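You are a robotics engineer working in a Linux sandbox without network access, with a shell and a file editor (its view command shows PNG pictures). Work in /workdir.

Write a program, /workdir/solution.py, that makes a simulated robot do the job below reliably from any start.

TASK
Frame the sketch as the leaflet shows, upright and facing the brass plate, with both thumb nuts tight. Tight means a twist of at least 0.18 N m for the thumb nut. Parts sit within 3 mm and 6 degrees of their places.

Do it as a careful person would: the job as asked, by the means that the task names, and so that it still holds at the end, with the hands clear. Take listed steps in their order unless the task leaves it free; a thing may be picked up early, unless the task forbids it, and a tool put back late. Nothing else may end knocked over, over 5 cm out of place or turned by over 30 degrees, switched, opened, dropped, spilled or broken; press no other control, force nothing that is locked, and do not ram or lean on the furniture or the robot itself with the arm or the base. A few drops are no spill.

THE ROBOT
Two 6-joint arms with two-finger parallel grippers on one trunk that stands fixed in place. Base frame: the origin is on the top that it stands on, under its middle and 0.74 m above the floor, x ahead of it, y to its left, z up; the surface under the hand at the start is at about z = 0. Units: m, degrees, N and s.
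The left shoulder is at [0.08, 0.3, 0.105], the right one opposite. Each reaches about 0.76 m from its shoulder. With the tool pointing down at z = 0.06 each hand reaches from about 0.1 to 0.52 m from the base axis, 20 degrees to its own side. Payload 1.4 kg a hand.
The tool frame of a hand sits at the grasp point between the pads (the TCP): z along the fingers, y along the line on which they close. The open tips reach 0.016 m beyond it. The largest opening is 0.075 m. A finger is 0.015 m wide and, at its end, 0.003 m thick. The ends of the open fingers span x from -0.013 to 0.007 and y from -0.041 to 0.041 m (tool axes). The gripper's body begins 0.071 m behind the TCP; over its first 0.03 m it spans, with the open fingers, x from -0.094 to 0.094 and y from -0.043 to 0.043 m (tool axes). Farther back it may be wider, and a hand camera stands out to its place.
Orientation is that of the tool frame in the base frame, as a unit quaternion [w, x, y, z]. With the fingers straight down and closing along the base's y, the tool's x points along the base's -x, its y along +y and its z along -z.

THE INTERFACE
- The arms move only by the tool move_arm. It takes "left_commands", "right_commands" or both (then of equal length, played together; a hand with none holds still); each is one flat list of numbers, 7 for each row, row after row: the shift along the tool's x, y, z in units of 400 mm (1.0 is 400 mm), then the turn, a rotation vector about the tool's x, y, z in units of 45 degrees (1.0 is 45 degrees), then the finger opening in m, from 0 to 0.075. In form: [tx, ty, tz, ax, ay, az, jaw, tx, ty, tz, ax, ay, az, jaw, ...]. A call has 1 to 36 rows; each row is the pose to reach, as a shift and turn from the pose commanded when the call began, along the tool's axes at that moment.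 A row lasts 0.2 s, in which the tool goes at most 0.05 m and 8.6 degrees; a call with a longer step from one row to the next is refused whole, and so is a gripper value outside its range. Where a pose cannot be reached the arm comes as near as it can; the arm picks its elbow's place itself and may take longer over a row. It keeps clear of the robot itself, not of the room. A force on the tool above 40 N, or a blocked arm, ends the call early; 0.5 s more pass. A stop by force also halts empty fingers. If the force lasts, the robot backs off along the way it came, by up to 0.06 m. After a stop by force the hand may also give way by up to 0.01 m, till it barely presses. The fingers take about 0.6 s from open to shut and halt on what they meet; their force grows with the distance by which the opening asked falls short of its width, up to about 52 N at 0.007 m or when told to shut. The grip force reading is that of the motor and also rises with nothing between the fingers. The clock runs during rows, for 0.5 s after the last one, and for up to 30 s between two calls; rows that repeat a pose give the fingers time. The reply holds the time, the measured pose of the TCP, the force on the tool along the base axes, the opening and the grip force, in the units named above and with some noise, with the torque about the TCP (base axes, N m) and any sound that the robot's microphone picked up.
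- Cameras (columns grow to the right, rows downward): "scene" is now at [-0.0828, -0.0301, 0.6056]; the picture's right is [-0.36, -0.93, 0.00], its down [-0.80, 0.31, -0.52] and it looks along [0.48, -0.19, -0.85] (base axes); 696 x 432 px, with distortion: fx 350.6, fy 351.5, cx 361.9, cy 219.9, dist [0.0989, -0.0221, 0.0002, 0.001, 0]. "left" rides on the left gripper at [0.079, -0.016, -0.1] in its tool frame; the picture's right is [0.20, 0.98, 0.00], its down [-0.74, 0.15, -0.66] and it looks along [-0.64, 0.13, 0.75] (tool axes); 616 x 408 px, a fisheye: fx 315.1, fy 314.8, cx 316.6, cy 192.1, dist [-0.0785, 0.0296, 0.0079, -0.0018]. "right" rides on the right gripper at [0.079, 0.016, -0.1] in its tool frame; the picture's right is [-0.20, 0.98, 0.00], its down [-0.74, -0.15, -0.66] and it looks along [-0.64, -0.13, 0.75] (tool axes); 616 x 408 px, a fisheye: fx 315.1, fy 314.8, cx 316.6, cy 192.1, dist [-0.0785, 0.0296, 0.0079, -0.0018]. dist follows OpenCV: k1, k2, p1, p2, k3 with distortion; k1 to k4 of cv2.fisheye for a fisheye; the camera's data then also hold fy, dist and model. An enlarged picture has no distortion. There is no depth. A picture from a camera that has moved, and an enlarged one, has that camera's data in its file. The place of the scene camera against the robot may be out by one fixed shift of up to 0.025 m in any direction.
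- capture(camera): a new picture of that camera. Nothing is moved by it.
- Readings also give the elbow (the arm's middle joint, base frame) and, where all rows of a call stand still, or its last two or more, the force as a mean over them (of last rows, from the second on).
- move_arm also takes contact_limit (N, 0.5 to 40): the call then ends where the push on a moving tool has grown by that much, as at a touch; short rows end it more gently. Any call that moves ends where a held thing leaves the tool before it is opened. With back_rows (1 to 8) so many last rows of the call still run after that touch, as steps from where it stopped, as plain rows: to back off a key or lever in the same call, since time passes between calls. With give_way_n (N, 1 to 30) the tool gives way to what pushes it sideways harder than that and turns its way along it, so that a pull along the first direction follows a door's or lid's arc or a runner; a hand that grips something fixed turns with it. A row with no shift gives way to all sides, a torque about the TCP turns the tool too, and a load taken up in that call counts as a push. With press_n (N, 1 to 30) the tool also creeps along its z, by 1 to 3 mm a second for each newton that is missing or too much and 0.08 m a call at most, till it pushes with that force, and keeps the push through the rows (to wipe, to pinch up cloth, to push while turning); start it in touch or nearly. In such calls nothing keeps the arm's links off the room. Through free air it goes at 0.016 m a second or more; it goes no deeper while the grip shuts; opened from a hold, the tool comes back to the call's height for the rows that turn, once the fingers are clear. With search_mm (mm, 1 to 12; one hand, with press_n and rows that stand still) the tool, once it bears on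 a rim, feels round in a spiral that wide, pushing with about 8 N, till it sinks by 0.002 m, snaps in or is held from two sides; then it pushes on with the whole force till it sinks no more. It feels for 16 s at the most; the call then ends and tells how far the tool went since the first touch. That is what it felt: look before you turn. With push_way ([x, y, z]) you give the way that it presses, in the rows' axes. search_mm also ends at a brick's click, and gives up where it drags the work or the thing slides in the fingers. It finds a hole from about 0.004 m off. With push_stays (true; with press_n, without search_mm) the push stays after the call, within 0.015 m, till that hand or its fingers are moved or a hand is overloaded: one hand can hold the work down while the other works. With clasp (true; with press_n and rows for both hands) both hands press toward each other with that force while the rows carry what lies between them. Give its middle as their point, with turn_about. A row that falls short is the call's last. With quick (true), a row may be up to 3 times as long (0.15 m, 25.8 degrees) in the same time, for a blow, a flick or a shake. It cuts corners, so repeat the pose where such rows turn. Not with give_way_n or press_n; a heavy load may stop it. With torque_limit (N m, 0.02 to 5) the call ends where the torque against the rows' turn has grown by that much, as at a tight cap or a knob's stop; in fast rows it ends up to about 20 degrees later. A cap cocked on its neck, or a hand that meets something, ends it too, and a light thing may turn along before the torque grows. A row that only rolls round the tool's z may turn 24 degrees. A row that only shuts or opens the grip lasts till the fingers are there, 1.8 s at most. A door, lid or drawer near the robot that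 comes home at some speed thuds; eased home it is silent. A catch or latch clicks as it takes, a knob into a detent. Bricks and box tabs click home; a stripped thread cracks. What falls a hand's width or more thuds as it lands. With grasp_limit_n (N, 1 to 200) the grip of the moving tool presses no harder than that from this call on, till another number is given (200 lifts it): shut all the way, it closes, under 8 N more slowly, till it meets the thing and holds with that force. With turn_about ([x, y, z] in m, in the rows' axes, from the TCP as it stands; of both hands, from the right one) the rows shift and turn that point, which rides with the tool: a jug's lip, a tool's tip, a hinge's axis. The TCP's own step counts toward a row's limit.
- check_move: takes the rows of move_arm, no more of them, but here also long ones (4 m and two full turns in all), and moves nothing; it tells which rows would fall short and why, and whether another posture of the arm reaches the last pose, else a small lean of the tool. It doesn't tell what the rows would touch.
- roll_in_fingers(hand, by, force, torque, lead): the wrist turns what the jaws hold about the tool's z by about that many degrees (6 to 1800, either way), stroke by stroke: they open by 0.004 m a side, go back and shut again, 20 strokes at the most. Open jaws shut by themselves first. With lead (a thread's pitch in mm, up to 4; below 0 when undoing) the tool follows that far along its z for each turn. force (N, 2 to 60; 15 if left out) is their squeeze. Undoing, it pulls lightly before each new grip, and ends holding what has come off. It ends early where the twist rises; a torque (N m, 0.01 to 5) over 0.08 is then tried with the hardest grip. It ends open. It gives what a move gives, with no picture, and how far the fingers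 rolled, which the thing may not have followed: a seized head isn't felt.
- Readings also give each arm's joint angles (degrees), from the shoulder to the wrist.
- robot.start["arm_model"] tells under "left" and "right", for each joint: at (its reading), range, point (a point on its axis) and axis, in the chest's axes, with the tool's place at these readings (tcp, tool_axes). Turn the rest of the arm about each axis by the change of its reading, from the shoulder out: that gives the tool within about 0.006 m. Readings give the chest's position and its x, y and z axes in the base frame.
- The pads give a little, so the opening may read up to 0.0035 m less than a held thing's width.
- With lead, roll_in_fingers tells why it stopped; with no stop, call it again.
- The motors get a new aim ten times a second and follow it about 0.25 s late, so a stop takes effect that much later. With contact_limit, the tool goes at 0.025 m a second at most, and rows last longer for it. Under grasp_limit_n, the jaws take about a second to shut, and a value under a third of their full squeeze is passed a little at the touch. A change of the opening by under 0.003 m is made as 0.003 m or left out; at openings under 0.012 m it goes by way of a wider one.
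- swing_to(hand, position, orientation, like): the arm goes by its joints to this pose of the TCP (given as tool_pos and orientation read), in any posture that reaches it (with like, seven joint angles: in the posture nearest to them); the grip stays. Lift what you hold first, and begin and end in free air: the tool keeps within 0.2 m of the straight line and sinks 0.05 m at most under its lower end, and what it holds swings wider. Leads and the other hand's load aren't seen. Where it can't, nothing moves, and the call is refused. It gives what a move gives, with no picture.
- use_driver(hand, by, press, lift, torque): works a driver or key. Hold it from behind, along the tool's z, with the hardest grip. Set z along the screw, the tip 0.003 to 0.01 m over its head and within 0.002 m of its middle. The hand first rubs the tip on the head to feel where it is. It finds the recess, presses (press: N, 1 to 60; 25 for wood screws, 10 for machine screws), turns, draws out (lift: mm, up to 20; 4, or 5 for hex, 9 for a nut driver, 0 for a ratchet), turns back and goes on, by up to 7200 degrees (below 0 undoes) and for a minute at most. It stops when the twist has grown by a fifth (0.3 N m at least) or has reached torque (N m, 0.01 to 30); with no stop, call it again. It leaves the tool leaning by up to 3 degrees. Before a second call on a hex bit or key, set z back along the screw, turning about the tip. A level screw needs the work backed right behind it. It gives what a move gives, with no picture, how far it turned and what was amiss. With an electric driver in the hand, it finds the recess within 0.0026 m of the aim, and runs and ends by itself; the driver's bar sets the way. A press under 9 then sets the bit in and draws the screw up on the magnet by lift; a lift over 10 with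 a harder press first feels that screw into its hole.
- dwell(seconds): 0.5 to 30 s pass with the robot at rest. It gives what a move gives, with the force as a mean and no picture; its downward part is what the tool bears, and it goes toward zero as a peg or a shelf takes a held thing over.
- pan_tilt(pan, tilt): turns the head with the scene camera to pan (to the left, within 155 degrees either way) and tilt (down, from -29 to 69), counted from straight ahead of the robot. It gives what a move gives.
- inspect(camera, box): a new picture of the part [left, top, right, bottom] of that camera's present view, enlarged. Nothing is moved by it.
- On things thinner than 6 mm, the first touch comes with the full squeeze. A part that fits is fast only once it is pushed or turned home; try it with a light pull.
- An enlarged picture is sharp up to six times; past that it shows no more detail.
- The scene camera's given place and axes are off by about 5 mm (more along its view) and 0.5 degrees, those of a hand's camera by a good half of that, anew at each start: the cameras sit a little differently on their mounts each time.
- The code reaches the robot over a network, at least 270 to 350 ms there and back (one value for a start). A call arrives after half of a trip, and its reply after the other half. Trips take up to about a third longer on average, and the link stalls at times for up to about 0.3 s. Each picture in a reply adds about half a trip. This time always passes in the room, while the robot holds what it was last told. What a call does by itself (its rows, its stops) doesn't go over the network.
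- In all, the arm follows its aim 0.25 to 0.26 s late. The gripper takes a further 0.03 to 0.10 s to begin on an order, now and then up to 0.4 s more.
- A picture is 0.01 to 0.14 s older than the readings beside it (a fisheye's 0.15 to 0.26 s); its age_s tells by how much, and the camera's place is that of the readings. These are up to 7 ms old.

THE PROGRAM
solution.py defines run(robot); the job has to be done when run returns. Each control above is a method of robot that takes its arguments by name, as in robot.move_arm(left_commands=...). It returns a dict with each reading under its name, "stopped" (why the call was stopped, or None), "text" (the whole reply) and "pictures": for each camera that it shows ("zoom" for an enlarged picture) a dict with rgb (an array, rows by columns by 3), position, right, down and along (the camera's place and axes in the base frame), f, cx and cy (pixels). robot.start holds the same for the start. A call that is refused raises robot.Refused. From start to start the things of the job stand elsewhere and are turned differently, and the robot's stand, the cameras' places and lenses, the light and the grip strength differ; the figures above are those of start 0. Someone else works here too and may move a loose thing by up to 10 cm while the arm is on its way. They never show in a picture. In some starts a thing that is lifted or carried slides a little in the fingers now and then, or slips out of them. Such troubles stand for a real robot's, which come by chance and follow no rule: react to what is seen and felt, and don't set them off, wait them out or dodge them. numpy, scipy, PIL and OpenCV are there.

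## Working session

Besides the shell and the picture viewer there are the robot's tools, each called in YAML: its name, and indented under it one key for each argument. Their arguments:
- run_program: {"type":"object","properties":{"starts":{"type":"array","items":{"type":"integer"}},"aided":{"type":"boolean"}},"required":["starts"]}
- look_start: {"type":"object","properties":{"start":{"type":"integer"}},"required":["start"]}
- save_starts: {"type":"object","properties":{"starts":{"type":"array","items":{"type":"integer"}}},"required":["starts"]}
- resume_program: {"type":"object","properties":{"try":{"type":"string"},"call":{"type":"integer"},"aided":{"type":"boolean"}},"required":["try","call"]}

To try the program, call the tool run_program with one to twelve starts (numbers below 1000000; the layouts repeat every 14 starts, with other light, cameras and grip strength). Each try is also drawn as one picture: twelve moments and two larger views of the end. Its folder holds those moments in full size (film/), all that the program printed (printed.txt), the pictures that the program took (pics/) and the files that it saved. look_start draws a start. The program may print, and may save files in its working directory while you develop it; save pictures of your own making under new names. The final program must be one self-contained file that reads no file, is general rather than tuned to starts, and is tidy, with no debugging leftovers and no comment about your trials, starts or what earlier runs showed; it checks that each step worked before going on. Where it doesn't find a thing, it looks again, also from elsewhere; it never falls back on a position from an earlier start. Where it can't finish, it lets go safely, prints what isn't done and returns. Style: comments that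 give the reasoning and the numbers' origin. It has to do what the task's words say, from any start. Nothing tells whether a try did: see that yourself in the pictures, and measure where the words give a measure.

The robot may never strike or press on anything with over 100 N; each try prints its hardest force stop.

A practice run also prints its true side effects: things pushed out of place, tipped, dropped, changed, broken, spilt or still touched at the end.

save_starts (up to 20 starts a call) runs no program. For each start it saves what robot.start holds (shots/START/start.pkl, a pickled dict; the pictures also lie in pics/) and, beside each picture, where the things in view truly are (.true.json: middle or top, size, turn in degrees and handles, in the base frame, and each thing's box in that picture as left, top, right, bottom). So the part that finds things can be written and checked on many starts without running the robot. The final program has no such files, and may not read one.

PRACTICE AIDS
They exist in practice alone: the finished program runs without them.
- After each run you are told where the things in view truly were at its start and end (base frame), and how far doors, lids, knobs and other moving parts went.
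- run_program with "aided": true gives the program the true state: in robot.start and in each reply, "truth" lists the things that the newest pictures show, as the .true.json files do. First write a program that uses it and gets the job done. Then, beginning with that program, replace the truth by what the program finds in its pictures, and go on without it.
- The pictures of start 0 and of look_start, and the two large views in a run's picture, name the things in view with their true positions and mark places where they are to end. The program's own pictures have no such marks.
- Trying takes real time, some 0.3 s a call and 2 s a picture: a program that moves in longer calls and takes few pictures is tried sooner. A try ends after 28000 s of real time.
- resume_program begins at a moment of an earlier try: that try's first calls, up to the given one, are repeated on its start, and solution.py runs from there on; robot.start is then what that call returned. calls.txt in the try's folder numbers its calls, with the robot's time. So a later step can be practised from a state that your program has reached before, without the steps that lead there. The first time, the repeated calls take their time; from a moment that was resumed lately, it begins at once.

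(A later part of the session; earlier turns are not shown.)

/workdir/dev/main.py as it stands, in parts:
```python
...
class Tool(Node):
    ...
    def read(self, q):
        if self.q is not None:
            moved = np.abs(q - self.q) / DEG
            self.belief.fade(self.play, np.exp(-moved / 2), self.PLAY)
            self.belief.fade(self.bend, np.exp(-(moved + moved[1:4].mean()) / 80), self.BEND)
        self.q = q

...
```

```bash
cd /workdir && cat src/20_shapes* src/60_scene*
```

```text
# ---------------------------------------------------------------- the parts' shapes
# Sizes in millimetres, measured from close pictures. Each part's origin is the middle of its foot.

class Shape:
    """What a part looks like (its edges, a sample every millimetre) and the boxes that it fills."""

    def __init__(self, colour):
        self.colour = colour
        self.samples = np.zeros((0, 13))   # point, direction, the two faces' normals, number of the edge
        self.rounds = []                   # upright cylinders, whose outline depends on the view
        self.boxes = []
        self.hull = []                     # fewer boxes, to keep clear of
        self.brass_marks = []              # points that tell its front from its back
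        self.rests = [[np.eye(4)]]         # the ways in which it can lie on the table, grouped by outline
        self.twins = [np.eye(4)]           # the turns that leave it as good as it was
        self.turn_symmetry = 2             # how often it looks the same in a full turn, when upright

    def add_samples(self, points, directions, one, other):
        columns = np.broadcast_arrays(np.asarray(points) * MM, directions, one, other)
        number = np.full((len(points), 1), len(self.samples))
        self.samples = np.vstack([self.samples, np.hstack([*columns, number])])

    def edge(self, a, b, one, other):
        a, b = np.array(a, float), np.array(b, float)
        n = max(1, round(norm(b - a)))
        self.add_samples(a + np.outer((np.arange(n) + 0.5) / n, b - a), (b - a) / norm(b - a), one, other)

    def line_loop(self, corners, normal):
        for a, b in zip(corners, corners[1:] + corners[:1]):
            self.edge(a, b, normal, normal)

    def rectangle(self, x0, x1, y0, y1, z, normal=EZ):
        self.line_loop([(x0, y0, z), (x1, y0, z), (x1, y1, z), (x0, y1, z)], normal)

    def circle(self, x, radius, z, normal=EZ, rim=False):
        for quarter in range(4):
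            n = int(np.ceil(radius * np.pi / 2))
            angle = (quarter + (np.arange(n) + 0.5) / n) * np.pi / 2
            out = np.c_[np.cos(angle), np.sin(angle), np.zeros(n)]
            self.add_samples((x, 0, z) + radius * out, np.cross(EZ, out), normal, out if rim else normal)

    def prism(self, outline, foot, top):
        """The outline runs anticlockwise. Inside corners lie in the dark and are left out."""
        corners, height = np.c_[outline, np.full(len(outline), foot)], top - foot
        runs = np.roll(corners, -1, 0) - corners
        normals = np.cross(runs / norm(runs)[:, None], EZ)
        for i, (a, run) in enumerate(zip(corners, runs)):
            self.edge(a, a + run, normals[i], -EZ)
            self.edge(a + height * EZ, a + run + height * EZ, normals[i], EZ)
            if np.cross(normals[i - 1], normals[i])[2] > 0:
                self.edge(a, a + height * EZ, normals[i - 1], normals[i])

    def fill(self, lo, hi):
        self.boxes.append(np.array([lo, hi], float) * MM)

    def block(self, length, width, height, bevel=0.0):
        x, y = length / 2, width / 2
        self.prism([(-x, -y), (x, -y), (x, y), (-x, y)], bevel, height)
        self.set_size(length, width, height)

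    def set_size(self, *size):
        self.size = np.array(size) * MM
        self.hull.append(np.array([self.size * (-0.5, -0.5, 0), self.size * (0.5, 0.5, 1)]))

    @property
    def middle(self):
        return self.size * EZ / 2

    def corners(self):
        return box_corners(*self.hull[0])

    def skin(self):
        """Points on the hull, at most 15 mm apart."""
        points = []
        for lo, hi in self.hull:
            steps = [np.linspace(a, b, int((b - a) / (15 * MM)) + 2) for a, b in zip(lo, hi)]
            grid = np.array(list(itertools.product(*steps)))
            points.append(grid[((grid == lo) | (grid == hi)).any(1)])
        return np.vstack(points)

    def edges_from(self, eye):
        """The samples on edges that face the eye, which is given in the part's axes."""
        towards = eye - self.samples[:, :3]
        facing = np.maximum((towards * self.samples[:, 6:9]).sum(1), (towards * self.samples[:, 9:12]).sum(1))
        found = [self.samples[facing > 0]]
        for x, radius, z0, z1 in self.rounds:
            away = eye[:2] - (x * MM, 0)
            for side in (-1, 1):
                angle = heading(away) + side * np.arccos(min(1, radius * MM / norm(away)))
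                outline = np.zeros((round(z1 - z0), 13))
                outline[:, :2] = np.array([x + radius * np.cos(angle), radius * np.sin(angle)]) * MM
                outline[:, 2] = (z0 + 0.5 + np.arange(len(outline))) * MM
                outline[:, 5], outline[:, 12] = 1, -len(found)
                found.append(outline)
        return np.vstack(found)


ROD_X, ROD_TOP = 79 * MM, 145 * MM
ABOVE_RODS = ROD_TOP + 12 * MM   # with room for the arm's sag
BASE_TOP, POCKET_FLOOR, SIDE_TOP = 20 * MM, 16 * MM, 118 * MM
HOLE_X = 3 * MM            # a side's hole lies this far behind its middle
GROOVE_PITCH = 11.2 * MM
SLOT_PITCH, SLOT_FLOOR = 40 * MM, 5 * MM
BRASS_PLATE = np.array([(-35, -37, 20), (35, -25, 21)]) * MM


def base_shape():
    """The brass plate marks the front, which is toward -y."""
    shape = Shape("slate")
    shape.block(210, 80, 20, bevel=1.8)
    shape.fill((-105, -40, 1.8), (105, 40, 20))
    shape.rectangle(-35, 35, -37, -25, 20.6)
    shape.brass_marks = np.array([(x, -31, 20) for x in range(-30, 31, 5)]) * MM
    shape.turn_symmetry = 1
    for side in (-1, 1):
        shape.rectangle(side * 63, side * 89, -19, 19, 20.1)
        shape.rounds.append((side * 79, 2.7, 24, 127))
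        shape.circle(side * 79, 1.9, 145.5)
        shape.fill((side * 79 - 2.1, -2.1, 20), (side * 79 + 2.1, 2.1, 144.5))
        shape.hull.append(np.array([(side * 79 - 3, -3, 0), (side * 79 + 3, 3, 146)]) * MM)
    return shape


def side_shape():
    """The three grooves are on the face toward -x."""
    shape = Shape("wood")
    outline = [(12, -18), (12, 18), (-12, 18)]
    for y in (11.2, 0, -11.2):
        outline += [(-12, y + 2.25), (-5, y + 2.25), (-5, y - 2.25), (-12, y - 2.25)]
    shape.prism(outline + [(-12, -18)], 0, 102)
    shape.set_size(24, 36, 102)
    shape.turn_symmetry = 1
    shape.twins.append(shift(z=102 * MM) @ spin(0, np.pi))
    lying = spin(1, 90 * DEG) @ shift(z=-51 * MM)
    shape.rests.append([shift(z=z * MM) @ spin(0, roll * DEG) @ lying for roll, z in ((90, 18), (0, 12), (180, 12))])
    shape.rectangle(-0.65, 6.65, -3.65, 3.65, 102)
    shape.rectangle(-0.65, 6.65, -3.65, 3.65, 0, -EZ)
    shape.fill((-5, -18, 0), (12, 18, 102))
    for y0, y1 in ((-18, -13.45), (-8.95, -2.25), (2.25, 8.95), (13.45, 18)):
        shape.fill((-12, y0, 0), (-4, y1, 102))
    return shape


def rail_shape():
    shape = Shape("wood")
    shape.block(184, 36, 14)
    shape.fill((-92, -18, 0), (92, 18, 14))
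    shape.twins.append(spin(2, np.pi))
    for x in (-79, 79):
        shape.circle(x, 4, 14)
        shape.circle(x, 4, 0, -EZ)
    return shape


def rack_shape():
    shape = Shape("wood")
    shape.block(160, 110, 24)
    shape.fill((-80, -55, 0), (80, 55, 24))
    for y in (-40, 0, 40):
        shape.rectangle(-71.5, 71.5, y - 2.4, y + 2.4, 24)
    return shape


def sheet_shape(colour, window=False):
    shape = Shape(colour)
    shape.block(140, 2.9, 96)
    strips = [(-70, 70, 0, 96)]
    if window:
        strips = [(-70, -50, 0, 96), (50, 70, 0, 96), (-70, 70, 0, 14), (-70, 70, 82, 96)]
        for side in (-1, 1):
            shape.line_loop([(x, side * 1.45, z) for x, z in ((-50, 14), (50, 14), (50, 82), (-50, 82))], side * EY)
    for x0, x1, z0, z1 in strips:
        shape.fill((x0, -1.45, z0), (x1, 1.45, z1))
    return shape


def nut_shape():
    """A cap nut: a knurl with a narrower collar under it, in which the hole opens."""
    shape = Shape("brass")
    shape.set_size(26, 26, 18)
    shape.turn_symmetry = 360
    shape.twins = list(spin(2, np.arange(0, 360, 15) * DEG))
    on_edge, upside_down = shift(z=13 * MM) @ spin(1, 90 * DEG) @ shift(z=-9 * MM), shift(z=18 * MM) @ spin(1, np.pi)
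    shape.rests[0] += [on_edge, upside_down]
    shape.circle(0, 11.1, 18, rim=True)
    shape.circle(0, 12.95, 5, -EZ, rim=True)
    shape.circle(0, 9.1, 0, -EZ, rim=True)
    shape.circle(0, 4.5, 0, -EZ)
    shape.rounds += [(0, 12.95, 5, 16), (0, 9.1, 0, 5)]
    for x, y in ((9, 9), (11.7, 5), (5, 11.7)):
        shape.fill((-x, -y, 5), (x, y, 16))
        shape.fill((-0.7 * x, -0.7 * y, 0), (0.7 * x, 0.7 * y, 18))
    return shape
# ---------------------------------------------------------------- looking at the table

class Scene:
    """The robot, the parts, and the ways to find and measure them."""

    def __init__(self, robot):
        self.robot = robot
        belief = self.belief = Belief()
        self.table = Node(belief)
        self.arm, self.idle_arm = Arm(robot, belief, "right"), Arm(robot, belief, "left")
        data = robot.start["pictures"]["scene"]
        self.head = Camera("scene", data, self.table, given_pose(data), spread((12, 12, 16), 0.6))
        self.base = Part(belief, "base", base_shape(), BASE_GRIPS, lift=0.05, mass=0.5)
        self.rack = Part(belief, "rack", rack_shape())
        self.rail = Part(belief, "top rail", rail_shape(), RAIL_GRIPS)
        self.sides = [Part(belief, "side", side_shape(), SIDE_GRIPS, lift=0.045) for _ in range(2)]
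        self.nuts = [Part(belief, "thumb nut", nut_shape(), NUT_GRIPS) for _ in range(2)]
        self.sketch = Part(belief, "sketch", sheet_shape(None), sheet_grips(96, 82), lift=0.028)
        self.mount = Part(belief, "mount", sheet_shape(None, window=True), sheet_grips(96), lift=0.028)
        self.pane = Part(belief, "pane", sheet_shape(None), sheet_grips(96), lift=0.028)
        self.sheets = [self.sketch, self.mount, self.pane]
        self.loose = [self.base, self.rack, self.rail, *self.sides, *self.nuts]
        self.grip = None                     # on the part in the hand
        self.target = None                   # the part that is on its way into the frame, and its seat
        self.site = None                     # where the frame belongs, while it has made way for a dropped part
        self.setbacks = 0                    # in the step at hand
        self.bounds = np.array([0.44, 0.17])   # the x and y up to which the table holds nothing but the parts

    def parts(self):
        return [part for part in self.loose + self.sheets if part.found]

    def stance(self, part):
        """The pose that the closing fingers give the part. A sheet has 3 degrees of play either way in its slot:
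        cocked any more, it would take the rack along. A little forward spares the wrist."""
        if part.parent is not self.rack:
            return part.pose
        return part.pose @ spin(0, 1.5 * DEG - unstep(part.seen_from(self.rack))[3])

    def supports(self, part):
        """The low things that the part could fall onto."""
        return [other for other in (self.base, self.rack, self.rail, *self.nuts)
                if other is not part and other.parent is self.table and other.pose[2, 2] > 0.9]

    def floor(self, points, part):
        """The height of what the part would come to lie on at these points."""
        height = np.zeros(points.shape[:-1])
        for other in self.supports(part):
            inside = (abs(apply(inv(other.pose), points)[..., :2]) < other.shape.size[:2] / 2).all(-1)
            height = np.maximum(height, inside * other.shape.size[2])
        return height

    def bedded(self, part, M):
        """The ways in which the part would lie on or lean against what is under the pose M on the table.
        Its underside takes the lowest plane above those things; near an edge it may tip either way."""
        skin = apply(M, part.shape.skin)
        foot = skin[skin[:, 2] < 2 * MM]
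        middle, heights, planes = foot.mean(0), self.floor(foot, part), []
        for centre in 0.2 * np.r_[np.zeros((1, 3)), foot[[0, -1]] - middle] if heights.any() else ():
            plane = linprog(centre + EZ, middle - foot - EZ, -heights, bounds=(-0.8, 0.8)).x
            if all(norm(plane - other) > 0.1 for other in planes):
                planes.append(plane)
        return [pose(p=middle + z * EZ) @ spin(0, np.arctan(y)) @ spin(1, -np.arctan(x)) @ pose(p=-middle) @ M
                for x, y, z in planes]

    def perched(self, part):
        """Whether it has fallen onto another part."""
        flat = (apply(part.pose, part.shape.corners())[:, 2] < 4 * MM).sum() >= 4
        return part.parent is self.table and not flat and self.floor(apply(part.pose, part.shape.skin), part).any()

    def lift_of(self, part):
        """How far it has to go straight up to be free. A side that has dropped onto a rod has to come off that;
        one that is only beside a rod has its middle at least 15 mm from it."""
        if part in self.sides and self.base.found:
            middle = apply(part.seen_from(self.base), part.shape.middle)
            if norm(abs(middle[:2]) - (ROD_X, 0)) < 10 * MM:
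                return ABOVE_RODS - part.corners()[:, 2].min()
        return part.lift

    # -- pictures

    def robot_balls(self):
        balls = [np.c_[arm.balls(arm.q, arm.width)] for arm in (self.arm, self.idle_arm)]
        return np.vstack(balls + [POLE])

    def balls_before(self, camera):
        """The robot's balls in the camera's axes, without those of the camera's own housing."""
        balls = self.robot_balls()
        balls[:, :3] = apply(inv(camera.pose), balls[:, :3])
        return balls[norm(balls[:, :3]) > balls[:, 3] + 0.02]

    def cover(self, camera, part):
        """A test for what the robot and the other parts hide from the camera. The pane hides nothing."""
        balls = self.balls_before(camera) + (0, 0, 0, 1 * MM)
        others = [(camera.seen_from(other), other.shape.boxes) for other in self.parts()
                  if other not in (part, self.pane)]

        def hidden(points):
            covered = behind_balls(points, np.zeros(3), balls)
            for M, boxes in others:
                covered |= behind_boxes(apply(M, points), M[:3, 3], boxes)
            return covered
        return hidden

    def snap(self, camera):
        picture = Picture(self.robot.capture(camera=camera.name)["pictures"][camera.name], camera)
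        if camera.table_colour is None:
            # Most of what lies ahead of the robot is bare table.
            spots = np.mgrid[0.05:0.4:0.01, -0.55:0.15:0.01, 0:1].reshape(3, -1).T
            M = inv(camera.pose)
            spots = spots[picture.shows(M, spots) & ~behind_balls(apply(M, spots), np.zeros(3), self.balls_before(camera))]
            u, v = picture.pixels(M, spots).astype(int).T
            camera.table_colour = np.median(picture.log[v, u], 0)
        return picture

    def zoom(self, camera, points, border=6):
        """An enlarged picture of these points of the room, or None if they aren't in view."""
        if camera.table_colour is None:
            self.snap(camera)
        M, lens = inv(camera.pose), camera.lens
        points = points[lens.shows(M, points, border=0)]
        if len(points) == 0:
            return None
        uv = lens.pixels(M, points)
        middle, half = (uv.min(0) + uv.max(0)) / 2, np.maximum(np.ptp(uv, axis=0) / 2 + border, 30)
        box = np.r_[np.maximum(middle - half, 0), np.minimum(middle + half, lens.size)]
        return Picture(self.robot.inspect(camera=camera.name, box=box.astype(int).tolist())["pictures"]["zoom"], camera)

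    def in_view(self, camera, part):
        """The part's edges that the camera should see, as points of the room, one a millimetre."""
        M = part.seen_from(camera)
        points = part.shape.edges_from(inv(M)[:3, 3])[:, :3]
        points = points[camera.lens.shows(M, points)]
        covered = behind_boxes(points, inv(M)[:3, 3], part.shape.boxes) | self.cover(camera, part)(apply(M, points))
        return apply(part.pose, points[~covered])

    def well_in_view(self, camera, part, share):
        """That share of its edges is in view, or half a metre of them: the frame hides much of the base."""
        whole = len(Match.all_in_view(part.shape, part.seen_from(camera)))
        return len(self.in_view(camera, part)) > min(share * whole, 500)

    # -- measuring

    def measure(self, picture, part):
        """Takes the part's fit into the belief. True: it is there. False: it isn't. None: can't tell."""
        camera = picture.camera
        hidden, M, doubt = self.cover(camera, part), part.seen_from(camera), part.doubt(camera)
        match = best_match(picture, part.shape, M, doubt, hidden)
        if match is None:
            return None
        if match.quality < 0.7 and len(match.points) > 50:
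            # A far better fit a little way off shows that the belief was too sure of itself.
            wider = best_match(picture, part.shape, M, doubt + np.diag(spread(2, 0.8) ** 2), hidden)
            if wider and wider.quality > max(match.quality + 0.15, 0.7):
                match = wider
                self.arm.tool.unsettle()
                part.slide(1, 0.7)
        if not match.convinces(hidden):
            return False
        # A short piece of edge fits in many places, so it counts only if it fits very well.
        if match.quality > 0.5 + 8 / len(match.points):
            self.belief.update(part, camera, match.misfit)
        return True

    def look(self, camera, part, *others):
        """An enlarged picture of the part, in which the others are measured too."""
        points = self.in_view(camera, part)
        if len(points) < 25:
            return None
        doubt = np.sqrt(np.linalg.eigvalsh(part.doubt(camera)[:3, :3]).max())
        border = 6 + 2.5 * doubt * camera.lens.data["f"] / norm(points - camera.pose[:3, 3]).mean()
        picture = self.zoom(camera, points, border)
        for other in others:
            self.measure(picture, other)
        return self.measure(picture, part)

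    # -- finding

    def overview(self, camera):
        """Known parts in the picture set the camera right."""
        picture = self.snap(camera)
        for part in (self.base, self.rack, self.rail):
            if part.parent is self.table and len(self.in_view(camera, part)) > 300:
                self.measure(picture, part)
        return Overview(picture, self.arm.q, self.balls_before(camera))

    def viewpoint(self, picture):
        """Where that picture was taken from, by what is known now."""
        camera = picture.camera
        if camera is self.head:
            return camera.pose
        return self.arm.tool.frames(picture.q)[6] @ camera.seen_from(self.arm.tool)

    def candidates(self, part, pictures):
        """Poses on the table at which the part would cover pixels of its colour in all pictures."""
        cell, views = 4 * MM, []
        xs, ys = np.arange(-0.1, 0.56, cell), np.arange(-0.66, 0.3, cell)
        # The leaflet's drawings and the other work on the table have the parts' colours too.
        unlikely = np.add.outer(3 * np.maximum(xs - 0.44, 0), 2 * np.maximum(ys - 0.15, 0) + 3 * np.maximum(-0.56 - ys, 0))
        for picture in pictures:
            M, free = inv(self.viewpoint(picture)), picture.free.copy()
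            for other in self.parts():
                # A dropped part shows against the base, but for its brass plate.
                for lo, hi in [BRASS_PLATE, *other.shape.hull[1:]] if other is self.base else other.shape.hull:
                    corners = apply(other.pose, box_corners(lo - 2 * MM, hi + 2 * MM))
                    if apply(M, corners)[:, 2].min() > 0.02:
                        cv2.fillConvexPoly(free, cv2.convexHull(picture.pixels(M, corners).astype(np.int32)), 0)
            views.append((picture, M, free))
        found = []
        for toppled, rests in enumerate(part.shape.rests):
            length, width, height = np.ptp(apply(rests[0], part.shape.corners()), axis=0)
            seen, coloured = np.zeros((2, len(xs), len(ys)))
            for z in height * np.array([0.15, 0.5, 0.85]):
                grid = np.stack(np.meshgrid(xs, ys, z, indexing="ij"), -1)[:, :, 0]
                grid[..., 2] += self.floor(grid, part)
                for picture, M, free in views:
                    uv = picture.pixels(M, grid)
                    weight = picture.shows(M, grid) * picture.lookup(free, uv) / 3
                    seen += weight
                    coloured += weight * picture.lookup(picture.colours[part.shape.colour], uv)
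            reach = np.arange(-34, 35) * cell
            scores, yaws = [], np.arange(0, 180, 6 if length > 0.05 else 45) * DEG

            def share(area):
                area = area / area.sum()
                return cv2.filter2D(coloured, -1, area) / (cv2.filter2D(seen, -1, area) + 0.5)

            for yaw in yaws:
                along = np.add.outer(reach * np.cos(yaw), reach * np.sin(yaw))
                across = np.add.outer(-reach * np.sin(yaw), reach * np.cos(yaw))
                outside = np.maximum(abs(along) - length / 2, abs(across) - width / 2)
                # Only the rim counts, since sheets may hide the middle; a floor or a door goes on beyond it.
                scores.append(share(abs(outside + 0.007) < 0.007) - 0.6 * share(abs(outside - 0.014) < 0.008))
            score, turn = np.max(scores, 0) - unlikely - 0.1 * toppled, np.argmax(scores, 0)
            for _ in range(4):
                i, j = np.unravel_index(score.argmax(), score.shape)
                found.append((score[i, j], on_table(xs[i], ys[j], yaws[turn[i, j]]), rests))
                score[np.hypot.outer(xs - xs[i], ys - ys[j]) < max(0.03, 0.4 * length)] = 0
        return [f for f in sorted(found, key=lambda f: -f[0]) if f[0] > 0.15]

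    def confirm(self, part, spot, rests, camera):
        """Fits the part to an enlarged picture of a candidate, in each way that it could lie there."""
        shape = part.shape
        small = shape.size[0] < 0.05
        slim = np.ptp(apply(rests[0], shape.corners()), axis=0)[0] < 0.05   # its outline doesn't tell its turn

        def suppose(M, raised):
            part.put(self.table, M)
            part.slide(6, 8 if slim else 4)
            part.loosen(raised * spread((0, 0, 2), (4, 4, 0)), pose(M[:3, :3].T, shape.middle))

        def ways(M):
            return [*((raised, True) for raised in self.bedded(part, M)), (M, False)]

        suppose(*ways(spot @ rests[0])[0])
        if self.well_in_view(camera, part, 0.6):
            picture, hidden, tried = self.zoom(camera, part.corners(), 16), self.cover(camera, part), []
            for rest in rests:
                period = 360 / shape.turn_symmetry if abs(rest[2, 2]) > 0.5 else 360
                for way in itertools.chain(*(ways(spot @ spin(2, turn * DEG) @ rest)
                                             for turn in np.arange(0, period, 20 if slim else 180))):
                    suppose(*way)
                    match = best_match(picture, shape, part.seen_from(camera), part.doubt(camera), hidden)
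                    # A nut's knurl and gleams offer edges everywhere.
                    merit = match.explained(0.55 if small else 0.4) * (1 + match.marks_seen()) if match else -np.inf
                    tried.append((merit, match, way))
            _, match, way = max(tried, key=lambda entry: entry[0])
            # The leaflet has drawings that fit a small part's edges, but not its colour all over.
            if match and match.quality > 0.6 and match.convinces(hidden) and match.colour_share(hidden) > 0.7 * small:
                suppose(*way)
                self.belief.update(part, camera, match.misfit)
                return True
        return False
```

```bash
cd /workdir && for r in runs/*_start233 runs/*_start247 runs/*_start303 runs/*_start317 runs/*_start219 runs/*_start205 runs/*_start9; do echo $r; grep -m2 "confirm.*base\|at base" $r/log.txt 2>/dev/null; done; python - <<'E'
import json,glob
for f in glob.glob('/workdir/shots/9/pics/*scene*.true.json'):
    print(open(f).read()[:1500])
E
ls runs/080_start233/pics | head; grep -n "marks_seen" -A12 src/40_pictures.py
```

```text
runs/076_start233
[6 10s]   confirm scene base True [  88. -476.    0.] [ 0.  0. 24.] rests 1 e423/q0.89/s1/c0.83 e407/q0.84/s1/c0.70
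[24 147s]    at base [  88.9 -474.9   10. ] yaw 26.1 up [-0. -0.  1.]
runs/080_start233
[6 7s]   confirm scene base True [  88. -476.    0.] [ 0.  0. 24.] rests 1 e432/q0.89/s1/c0.84 e412/q0.84/s1/c0.72
[24 137s]    at base [  89.1 -475.2   10. ] yaw 26.2 up [-0. -0.  1.]
runs/080_start247
[6 7s]   confirm scene base True [  92. -484.    0.] [ 0.  0. 24.] rests 1 e379/q0.88/s1/c0.80 e359/q0.89/s1/c0.88
[24 139s]    at base [  93.7 -483.3   10. ] yaw -153.6 up [-0.  0.  1.]
runs/074_start303
runs/075_start317
runs/072_start219
[5 4s]   confirm scene base False [  60. -560.    0.] [  0.   0. 114.] rests 1 
[16 20s]   confirm scene base True [  88. -476.    0.] [ 0.  0. 30.] rests 1 e541/q0.93/s1/c0.88 e496/q0.88/s1/c0.99
runs/069_start205
[6 9s]   confirm scene base True [  88. -456.    0.] [ 0.  0. 30.] rests 1 e554/q0.90/s3/c0.83 e533/q0.91/s3/c0.99
[24 176s]    at base [  89.5 -459.4   10. ] yaw -153.9 up [-0. -0.  1.]
runs/013_start9
[4 3s]   confirm scene base None [  60. -548.    0.] [  0.   0. 120.] rest [0. 0. 1.] 
[13 10s]   confirm scene base None [  92. -476.    0.] [ 0.  0. 24.] rest [0. 0. 1.] 
runs/029_start9
[4 3s]   confirm scene base None [  88. -460.    0.] [ 0.  0. 30.] rest [0. 0. 1.] 
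[14 11s]   confirm scene base None [  88. -476.    0.] [ 0.  0. 30.] rest [0. 0. 1.] 
runs/042_start9
[4 4s]   confirm scene base False [  88. -460.    0.] [ 0.  0. 30.] rests 1 
[14 13s]   confirm scene base False [  88. -476.    0.] [ 0.  0. 30.] rests 1 
runs/043_start9
runs/044_start9
runs/046_start9
[4 3s]   confirm scene base False [  88. -460.    0.] [ 0.  0. 30.] rests 1 
[14 15s]   confirm scene base False [  88. -476.    0.] [ 0.  0. 30.] rests 1 
{"time_s": 0.0, "things": [{"name": "frame base", "centre": [0.098, -0.477, 0.073], "size": [0.21, 0.08, 0.145], "yaw": -154.0, "tilt": 0, "foot_top_z": [0.0, 0.145], "box": [384, 147, 485, 229]}, {"name": "frame side", "centre": [0.227, -0.316, 0.051], "size": [0.024, 0.036, 0.102], "yaw": -16.0, "tilt": 0, "foot_top_z": [0.0, 0.102], "box": [320, 177, 345, 221]}, {"name": "frame side", "centre": [0.405, -0.376, 0.051], "size": [0.024, 0.036, 0.102], "yaw": 152.0, "tilt": 0, "foot_top_z": [0.0, 0.102], "box": [285, 119, 310, 161]}, {"name": "ball and cone sketch", "centre": [0.431, -0.246, 0.053], "size": [0.14, 0.003, 0.096], "yaw": -84.0, "tilt": 3, "foot_top_z": [0.005, 0.101], "box": [207, 129, 272, 195]}, {"name": "window mount", "centre": [0.391, -0.25, 0.053], "size": [0.14, 0.003, 0.096], "yaw": -84.0, "tilt": 3, "foot_top_z": [0.005, 0.101], "box": [221, 137, 285, 205]}, {"name": "acrylic pane", "centre": [0.352, -0.254, 0.053], "size": [0.14, 0.003, 0.096], "yaw": -84.0, "tilt": 3, "foot_top_z": [0.005, 0.101], "box": [235, 148, 296, 212]}, {"name": "top rail", "centre": [0.263, -0.06, 0.007], "size": [0.184, 0.036, 0.014], "yaw": 52.0, "tilt": 0, "foot_top_z": [0.0, 0.014], "box": [168, 265, 274, 301]}, {"name": "thumb nut", "centre": [0.285, -0.249, 0.009], "size": [0.026, 0.026, 0.018], "yaw": 156.0, "tilt":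 0, "foot_top_z": [0.0, 0.018], "box": [286, 207, 300, 221]}, {"name": "thumb nut", "centre": [0.284, -0.392, 0.009], "size": [0.026, 0.026, 0.018], "yaw": 8
000_left.json
000_left.png
000_right.json
000_right.png
000_scene.json
000_scene.png
001_scene.json
001_scene.png
006_scene.json
006_scene.png
237:    def marks_seen(self):
238-        if len(self.shape.brass_marks) == 0:
239-            return 0.0
240-        uv = self.picture.pixels(self.M, self.shape.brass_marks)
241-        return self.picture.lookup(self.picture.colours["brass"], uv).mean()
242-
243-    def convinces(self, hidden):
244-        """Long edges still fit a part that has moved along them, so the edges across each axis have to fit too."""
245-        across = self.votes[:, None] * (1 - self.samples[:, 3:6] ** 2)
246-        pinned = (across.sum(0) < 12) | (self.fits @ across > 0.2 * across.sum(0))
247-        return pinned.all() and self.quality + 0.5 * min(self.colour_share(hidden), 0.4) > 0.65 and self.surprise < 45
248-
249-    def refine(self, expected, doubt):
```

View /workdir/runs/080_start233/ov/0006_01_cf_scene_base.jpg

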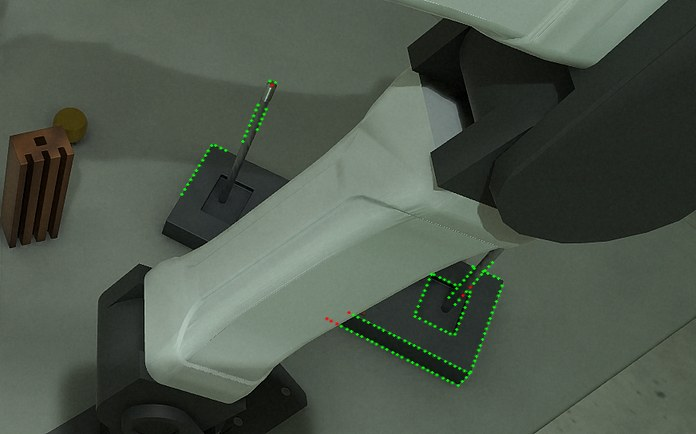

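View /workdir/runs/080_start233/film.png

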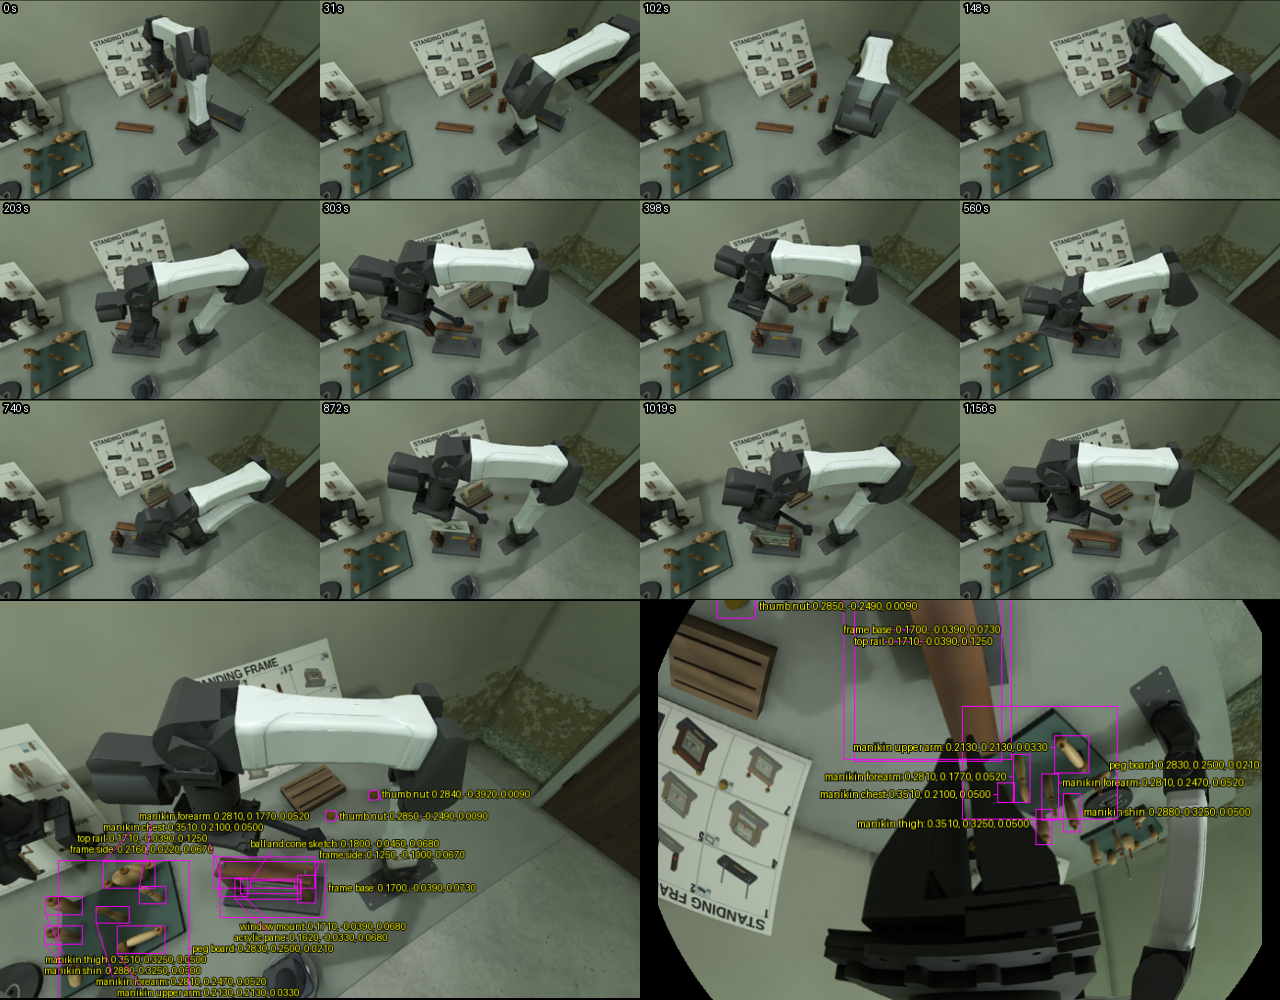

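```bash
cd /workdir && cat src/40_pictures.py; cat dev/main.py | head -20; cat dev/dbg.py | head -30
```

```text
# ---------------------------------------------------------------- pictures

def project(lens, P):
    """Pixels of points given in the camera's axes."""
    z = np.maximum(P[..., 2], 1e-3)
    x, y, k = P[..., 0] / z, P[..., 1] / z, lens.get("dist")
    if lens.get("model") == "fisheye":
        r = norm(P[..., :2]) + 1e-12
        angle = np.arctan2(r, P[..., 2])
        a = np.minimum(angle, 1.5) ** 2
        scale = angle * (1 + a * (k[0] + a * (k[1] + a * (k[2] + a * k[3])))) / r
        x, y = P[..., 0] * scale, P[..., 1] * scale
    elif k is not None:
        a = np.minimum(x * x + y * y, 3.0)
        scale = 1 + a * (k[0] + a * (k[1] + a * k[4]))
        x, y = (x * scale + 2 * k[2] * x * y + k[3] * (a + 2 * x * x),
                y * scale + 2 * k[3] * x * y + k[2] * (a + 2 * y * y))
    # Whole pictures count cx and cy from the first pixel's corner, enlarged ones from its middle.
    uv = np.stack([lens["cx"] + lens["f"] * x, lens["cy"] + lens.get("fy", lens["f"]) * y], -1)
    return uv if k is None else uv - 0.5


def given_pose(data):
    u, _, vt = np.linalg.svd(np.array([data["right"], data["down"], data["along"]]).T)
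    return pose(u @ vt, data["position"])


class Lens:
    """A camera's optics and frame size."""

    def __init__(self, data):
        self.data, self.size = data, np.array(data["rgb"].shape[1::-1])

    def pixels(self, M, points):
        return project(self.data, apply(M, points))

    def shows(self, M, points, border=5):
        P = apply(M, points)
        uv = project(self.data, P)
        # The fisheye's corners are black from about 62 degrees off its axis.
        return (uv > border).all(-1) & (uv < self.size - 1 - border).all(-1) & (P[..., 2] > 0.5 * norm(P))

    def lookup(self, image, uv):
        u, v = np.moveaxis(np.clip(np.rint(uv), 0, self.size - 1).astype(int), -1, 0)
        return image[..., v, u]

    def slopes(self, M, points):
        """How the pixels move with a small move of the part: (n, 2, 6)."""
        moved = self.pixels(np.array([M @ step(d) for d in 1e-5 * np.eye(6)]), points)
        return np.moveaxis(moved - self.pixels(M, points), 0, -1) / 1e-5


class Picture(Lens):
    """Colours are logarithms, so that neither the light's strength nor its cast matters."""

    def __init__(self, data, camera):
        super().__init__(data)
        self.camera = camera
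        self.plain = cv2.GaussianBlur(data["rgb"].astype(np.float32), (0, 0), 0.6)
        self.log = np.log(self.plain + 8)
        red, green, blue = cv2.split(self.log)
        # Hue counts double, since shadows hardly change it.
        self.channels = cv2.merge([(red + green + blue) / 3, 2 * (red - green), 1.2 * (green - blue)])
        smooth = cv2.GaussianBlur(self.channels, (0, 0), 1.0)
        self.gradient = [cv2.Sobel(smooth, -1, *order) / 8 for order in ((1, 0), (0, 1))]
        self.grain = max(float(np.median(norm(self.gradient[0][::4, ::4]))), 0.002)

    def colours(self):
        """For each material, how much each pixel looks like it (0 to 1), judged against the bare table."""
        red, green, blue = cv2.split(cv2.GaussianBlur(self.log, (0, 0), 0.6) - self.camera.table_colour)
        redness, yellowness = red - green, green - blue

        def ramp(value, start, end):
            return np.clip((value - start) / (end - start), 0, 1)

        golden = ramp(yellowness - 1.3 * np.maximum(redness, 0.1), 0.1, 0.3)
        return {"brass": golden * ramp(redness, 0.02, 0.08),
                "wood": ramp(redness, 0.07, 0.14) * (1 - golden),
                "slate": ramp(yellowness, -0.01, -0.05) * ramp(green, -0.1, -0.25) * ramp(abs(redness), 0.12, 0.07)}

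    def edge_distances(self):
        """For eight directions of the normal, each pixel's distance to such an edge."""
        gx, gy = self.gradient
        xx, yy, xy = (np.einsum("ijk,ijk->ij", a, b) for a, b in ((gx, gx), (gy, gy), (gx, gy)))
        strength = np.sqrt(np.hypot(xx - yy, 2 * xy))
        direction = np.arctan2(2 * xy, xx - yy) / 2 / np.pi * 8
        edge = (strength > 3.5 * self.grain) & (strength > 0.7 * cv2.dilate(strength, np.ones((3, 3))))
        off = [~(edge & (abs((direction - k + 4) % 8 - 4) < 0.9)) for k in range(8)]
        return np.array([cv2.distanceTransform(mask.astype(np.uint8), cv2.DIST_L2, 3) for mask in off])

    def nearest_edges(self, uv, normals, reach):
        """Offset along each normal to the likeliest edge within reach, and a weight for its strength."""
        offsets, rows = np.arange(-reach - 5, reach + 5.01, 0.5), np.arange(len(uv))

        def slopes(image):
            profile = 0
            for along in (-3, -1.5, 0, 1.5, 3):
                start = uv + along * normals[:, ::-1] * (1, -1)
                line = (start[:, None] + offsets[:, None] * normals[:, None]).astype(np.float32)
                profile = profile + cv2.remap(image, line, None, cv2.INTER_LINEAR, borderMode=cv2.BORDER_REPLICATE)
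            return norm(gaussian_filter1d(profile / 5, 1.6, axis=1, order=1)) * 2

        slope = slopes(self.channels) / self.grain
        peak = (slope >= np.roll(slope, 1, 1)) & (slope > np.roll(slope, -1, 1)) & (abs(offsets) <= reach)
        best = (peak * np.minimum(slope, 8 + slope / 8) * np.exp(-(offsets / reach) ** 2)).argmax(1)
        weight = np.clip((slope[rows, best] - 1.5) / 2.5, 0, 1) * peak[rows, best]
        # The logarithm draws a blurred edge toward its dark side; its true place shows in the plain values.
        slope, best = slopes(self.plain), np.clip(best, 5, len(offsets) - 6)
        for _ in range(3):
            best = best + np.argmax([slope[rows, best + k] for k in (-1, 0, 1)], 0) - 1
        before, here, after = (slope[rows, best + k] for k in (-1, 0, 1))
        between_samples = (before - after) / np.minimum(before - 2 * here + after, -1e-6) / 4
        return offsets[best] + np.clip(between_samples, -0.25, 0.25), weight


class Overview(Lens):
    """What is kept of a whole picture to search it later: its colours, the arm's posture,
    and which pixels the robot's balls (in the camera's axes) leave free."""

    def __init__(self, picture, q, balls):
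        super().__init__(picture.data)
        self.camera, self.colours, self.q = picture.camera, picture.colours, q
        self.free = np.ones(self.size[::-1], np.float32)
        for ball in balls[balls[:, 2] > 0.2 * norm(balls[:, :3])]:
            uv = project(self.data, ball[:3])
            rim = project(self.data, ball[:3] + 1.1 * ball[3] * np.vstack([np.eye(3), -np.eye(3)]))
            cv2.circle(self.free, uv.astype(int).tolist(), int(min(np.percentile(norm(rim - uv), 70) + 3, 200)), 0, -1)


def behind_boxes(points, eye, boxes):
    """Whether the line from each point to the eye passes through a box; a box doesn't hide its own edges."""
    rays = eye - points
    rays[abs(rays) < 1e-9] = 1e-9
    hidden = np.zeros(len(points), bool)
    for lo, hi in boxes:
        a, b = (lo + 0.2 * MM - points) / rays, (hi - 0.2 * MM - points) / rays
        enter, leave = np.minimum(a, b).max(1), np.maximum(a, b).min(1)
        hidden |= (leave > np.maximum(enter, 0)) & (enter < 1)
    return hidden


def behind_balls(points, eye, balls):
    rays, centres = points - eye, balls[:, :3] - eye
    length = norm(rays)[:, None]
    along = np.clip(rays @ centres.T / length, 0, length)
    return ((centres ** 2).sum(1) - 2 * along * (rays @ centres.T / length) + along ** 2 < balls[:, 3] ** 2).any(1)


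# ---------------------------------------------------------------- matching a shape to a picture

class Match:
    """Lays a part's edges on a picture. M is the part's pose in the camera's axes;
    hidden(points in the camera's axes) tells what other things cover."""

    def __init__(self, picture, shape, M, hidden):
        self.picture, self.shape, self.M = picture, shape, M
        eye = inv(M)[:3, 3]
        samples = shape.edges_from(eye)
        samples = samples[picture.shows(M, samples[:, :3])]
        per_mm = norm(self.runs(samples))
        spacing = np.clip(per_mm.sum() / 400, 2.5, 8)
        samples = samples[np.diff(np.cumsum(per_mm) // spacing, prepend=0) > 0]
        covered = behind_boxes(samples[:, :3], eye, shape.boxes) | hidden(apply(M, samples[:, :3]))
        self.samples = samples[~covered]
        self.points = self.samples[:, :3]
        self.lengths = np.maximum(norm(self.runs(self.samples)), spacing)
        # Edges that fall nearly on one line in the picture share one vote.
        uv, normals = picture.pixels(M, self.points), self.normals()
        apart = uv[:, None] - uv
        across = abs(np.einsum("ijk,ik->ij", apart, normals))
        along = np.maximum(1 - norm(apart) / 10, 0) * (across < 2.5) * (abs(normals @ normals.T) > 0.9)
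        self.votes = (along * (self.samples[:, 12, None] == self.samples[:, 12])).sum(1) / np.maximum(along.sum(1), 1e-9)

    @staticmethod
    def all_in_view(shape, M):
        points = shape.edges_from(inv(M)[:3, 3])[:, :3]
        return points[~behind_boxes(points, inv(M)[:3, 3], shape.boxes)]

    def runs(self, samples):
        ends = [self.picture.pixels(self.M, samples[:, :3] + k * MM * samples[:, 3:6]) for k in (-0.5, 0.5)]
        return ends[1] - ends[0]

    def normals(self):
        runs = self.runs(self.samples)
        return runs[:, ::-1] * (-1, 1) / (norm(runs)[:, None] + 1e-9)

    def guesses(self, doubt, hidden, count=4):
        """A few likely poses: random tries within the doubt, narrowed round by round about the best."""
        picture, rng = self.picture, np.random.default_rng(0)
        chosen = np.unique(np.linspace(0, len(self.points) - 1, 160).astype(int))
        inner = self.inner_points(hidden)
        points = np.vstack([self.points[chosen], inner])
        direction = np.rint(heading(self.normals()[chosen]) / np.pi * 8).astype(int) % 8
        root = np.linalg.cholesky(doubt + 1e-12 * np.eye(6))
        slopes = picture.slopes(self.M, points) @ root
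        variances, modes = np.linalg.eigh(np.einsum("nij,nik->jk", slopes, slopes) / len(points))
        sizes = np.sqrt(np.maximum(variances, 1e-6))       # pixels moved by one standard deviation
        if sizes.max() < 1:
            return [self.M]
        start, slopes = picture.pixels(self.M, points), (slopes @ modes).reshape(-1, 6)
        tries, tolerance, n = rng.normal(size=(2500, 6)) * 1.4, max(sizes.max() / 3, 1.2), len(chosen)
        while True:
            uv = start + (tries @ slopes.T).reshape(len(tries), -1, 2)
            inside = ((uv > 0) & (uv < picture.size)).all(-1)
            u, v = np.moveaxis(np.clip(np.rint(uv[:, :n]), 0, picture.size - 1).astype(int), -1, 0)
            near = 1 / (1 + (picture.edge_distances[direction, v, u] / tolerance) ** 2)
            merit = np.average(np.where(inside[:, :n], near, 0.35), 1, self.votes[chosen]) - 0.003 * (tries ** 2).sum(1)
            if len(inner):
                coloured = picture.lookup(picture.colours[self.shape.colour], uv[:, n:])
                merit += 0.7 * np.where(inside[:, n:], coloured, 0.6).mean(1)
            last, best = tolerance < 1.5, []
            order = tries[np.argsort(-merit)[:600]]
            while len(order) and len(best) < (count if last else 25):
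                best.append(order[0])
                order = order[norm((order - order[0]) * sizes) > (2.5 if last else 0.8 * tolerance)]
            if last:
                return [self.M @ step(root @ modes @ z) for z in best]
            tolerance /= 1.8
            jitter = rng.normal(size=(50, len(best), 6)) * np.minimum(1.2 * tolerance / sizes, 0.6)
            jitter[0] = 0
            tries = (np.array(best) + jitter).reshape(-1, 6)

    def inner_points(self, hidden):
        """Points within the part that should show its colour."""
        if self.shape.colour is None:
            return np.zeros((0, 3))
        lo, hi = self.shape.boxes[0]
        points = lo + (hi - lo) * np.random.default_rng(0).uniform(0.05, 0.95, (60, 3))
        return points[self.picture.shows(self.M, points) & ~hidden(apply(self.M, points))]

    def colour_share(self, hidden):
        uv = self.picture.pixels(self.M, self.inner_points(hidden))
        return self.picture.lookup(self.picture.colours[self.shape.colour], uv).mean() if len(uv) > 5 else 1.0

    def marks_seen(self):
        if len(self.shape.brass_marks) == 0:
            return 0.0
        uv = self.picture.pixels(self.M, self.shape.brass_marks)
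        return self.picture.lookup(self.picture.colours["brass"], uv).mean()

    def convinces(self, hidden):
        """Long edges still fit a part that has moved along them, so the edges across each axis have to fit too."""
        across = self.votes[:, None] * (1 - self.samples[:, 3:6] ** 2)
        pinned = (across.sum(0) < 12) | (self.fits @ across > 0.2 * across.sum(0))
        return pinned.all() and self.quality + 0.5 * min(self.colour_share(hidden), 0.4) > 0.65 and self.surprise < 45

    def refine(self, expected, doubt):
        """Gauss-Newton on the distances to the nearest edges, with the expected pose as a prior."""
        firmness = np.linalg.inv(doubt + 1e-12 * np.eye(6))
        edge = np.unique(self.samples[:, 12], return_inverse=True)[1]
        # Bevels and contact shadows put a whole edge off by about 0.15 mm, however many samples it has.
        bias = 0.25 + 0.15 * MM * self.picture.data["f"] / norm(apply(self.M, self.points))
        for reach in (5, 4, 3, 2.5):
            uv, self.normal = self.picture.pixels(self.M, self.points), self.normals()
            offset, strength = self.picture.nearest_edges(uv, self.normal, reach)
            self.target = uv + offset[:, None] * self.normal
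            for _ in range(2):
                fits = self.votes ** 2 * strength / (1 + (self.distances(self.M) / (bias + reach / 8)) ** 2) ** 2
                self.weight = np.sqrt(fits / (0.5 + np.bincount(edge, fits)[edge] * bias ** 2 / 2))
                residuals, slopes = self.misfit(self.M)
                pull = firmness @ unstep(inv(expected) @ self.M)
                self.M = self.M @ step(-np.linalg.solve(slopes.T @ slopes + firmness, slopes.T @ residuals + pull))
        moved = unstep(inv(expected) @ self.M)
        self.surprise = moved @ firmness @ moved
        self.fits = strength * np.exp(-0.5 * (self.distances(self.M) / (bias + 0.5)) ** 2)
        self.quality = np.average(self.fits, weights=self.votes)
        return self

    def explained(self, by_chance):
        """Pixels of edge found, less the share that a wrong pose would find too."""
        return ((self.fits - by_chance) * self.votes * self.lengths).sum()

    def distances(self, M):
        return ((self.picture.pixels(M, self.points) - self.target) * self.normal).sum(1)

    def misfit(self, M):
        slopes = np.einsum("ni,nij->nj", self.normal, self.picture.slopes(M, self.points))
        return self.weight * self.distances(M), self.weight[:, None] * slopes


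def best_match(picture, shape, M, doubt, hidden):
    """The best fit near the expected pose M, or None if too little of the part is in view."""
    first = Match(picture, shape, M, hidden)
    if len(first.points) < 12:
        return None
    matches = [Match(picture, shape, guess, hidden) for guess in first.guesses(doubt, hidden)]
    matches = [match.refine(M, doubt) for match in matches if len(match.points) >= 12]
    return max(matches, key=lambda match: match.quality - 0.004 * match.surprise, default=None)
"""Frames the sketch as the leaflet shows: both sides onto the base's rods with their grooves inward, the sketch,
the mount and the pane into the grooves from back to front, then the top rail and the two thumb nuts.

The parts are found by their colours and measured by laying their edges on enlarged pictures. The right arm does
the work, and the left one only brings it what lies beyond its reach. Each part is measured in the fingers and
again in its seat; after a setback the hand backs off, looks anew and repeats the step.
"""

import contextlib
import functools
import itertools
from dataclasses import dataclass

import cv2
import numpy as np
from scipy.ndimage import gaussian_filter1d
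from scipy.optimize import linprog
from scipy.spatial.distance import cdist
from scipy.spatial.transform import Rotation

import numpy as np, cv2
from viz import sheet
def overlay(m,im=None,before=None):
    im=np.ascontiguousarray(m.picture.data['rgb']).copy() if im is None else im
    uv=m.picture.pixels(m.M,m.points)
    f=getattr(m,'fits',np.zeros(len(uv)))
    for u,w in zip(uv,f): cv2.circle(im,tuple(np.round(u*16).astype(int).tolist()),14,(0,255,0) if w>.4 else (255,0,0),-1,cv2.LINE_AA,4)
    return im
import json,glob
def loadpic(run,call):
    f=sorted(glob.glob('/workdir/runs/%s*/pics/%03d_*.png'%(run,call)))[-1]
    d=json.load(open(f[:-4]+'.json')); d['rgb']=cv2.imread(f)[:,:,::-1].copy(); return d
import pickle,main,types
SH={'base':main.base_shape,'rack':main.rack_shape,'top rail':main.rail_shape,'side':main.side_shape,'thumb nut':main.nut_shape,'sketch':lambda:main.sheet_shape(None),'pane':lambda:main.sheet_shape(None),'mount':lambda:main.sheet_shape(None,True)}
def cases(run,calls=None,name=None):
    r=sorted(glob.glob('/workdir/runs/%s*'%run))[-1]; idx={}; P={}
    for f in glob.glob(r+'/pics/*.json'):
        if 'true' in f: continue
        d=json.load(open(f)); idx[(d['f'],d['cx'],d['cy'],d.get('age_s'),tuple(d['position']))]=f[:-5]+'.png'
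    f=open(r+'/cases.pkl','rb')
    while True:
        try: c=pickle.load(f)
        except EOFError: return
        if calls is not None and c['call'] not in calls or name and c['name']!=name: continue
        d=c['lens']; k=(d['f'],d['cx'],d['cy'],d.get('age_s'),tuple(d['position']))
        if k not in P: P={k:main.Picture(dict(d,rgb=cv2.imread(idx[k])[:,:,::-1].copy()),types.SimpleNamespace(table_colour=c['colour']))}
        def hidden(points,balls=c['cells'][0],others=c['cells'][1]):
            cov=main.behind_balls(points,np.zeros(3),balls)
            for M,b in others: cov|=main.behind_boxes(main.apply(M,points),M[:3,3],b)
            return cov
```

```bash
cd /workdir && ls runs/080_start233/pics | wc -l; ls runs/080_start233/pics | head -40; head -30 runs/080_start233/calls.txt | cut -c1-150; ls runs/*/cases.pkl | wc -l; nproc; free -g; df -h /workdir | tail -1; grep -l cases.pkl dev/*.py
```

```text
442
000_left.json
000_left.png
000_right.json
000_right.png
000_scene.json
000_scene.png
001_scene.json
001_scene.png
006_scene.json
006_scene.png
007_zoom.json
007_zoom.png
008_zoom.json
008_zoom.png
009_right.json
009_right.png
012_right.json
012_right.png
014_right.json
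014_right.png
017_right.json
017_right.png
019_scene.json
019_scene.png
020_right.json
020_right.png
021_zoom.json
021_zoom.png
022_zoom.json
022_zoom.png
025_zoom.json
025_zoom.png
026_zoom.json
026_zoom.png
030_zoom.json
030_zoom.png
031_zoom.json
031_zoom.png
033_zoom.json
033_zoom.png
1 0.2 s capture
2 3.1 s move_arm
3 9.2 s move_arm
4 12.9 s move_arm
5 13.2 s capture
6 14.2 s inspect
7 15.4 s inspect
8 16.2 s capture
9 19.6 s move_arm
10 19.9 s capture
11 23.2 s move_arm
12 23.5 s capture
13 26.7 s move_arm
14 27.1 s capture
15 30.3 s move_arm
16 30.6 s capture
17 31.3 s capture
18 32.7 s inspect
19 35.4 s inspect
20 46.9 s move_arm
21 47.3 s inspect
22 54.6 s inspect
23 61.8 s move_arm
24 62.2 s inspect
25 67.8 s inspect
26 68.4 s inspect
27 69.0 s inspect
28 69.9 s inspect
29 70.6 s inspect
30 71.2 s inspect
144
2
               total        used        free      shared  buff/cache   available
Mem:               3           0           2           0           1           3
Swap:              0           0           0
/dev/vda        252G   32G   50G  40% /
dev/dbg.py
dev/harness.py
```

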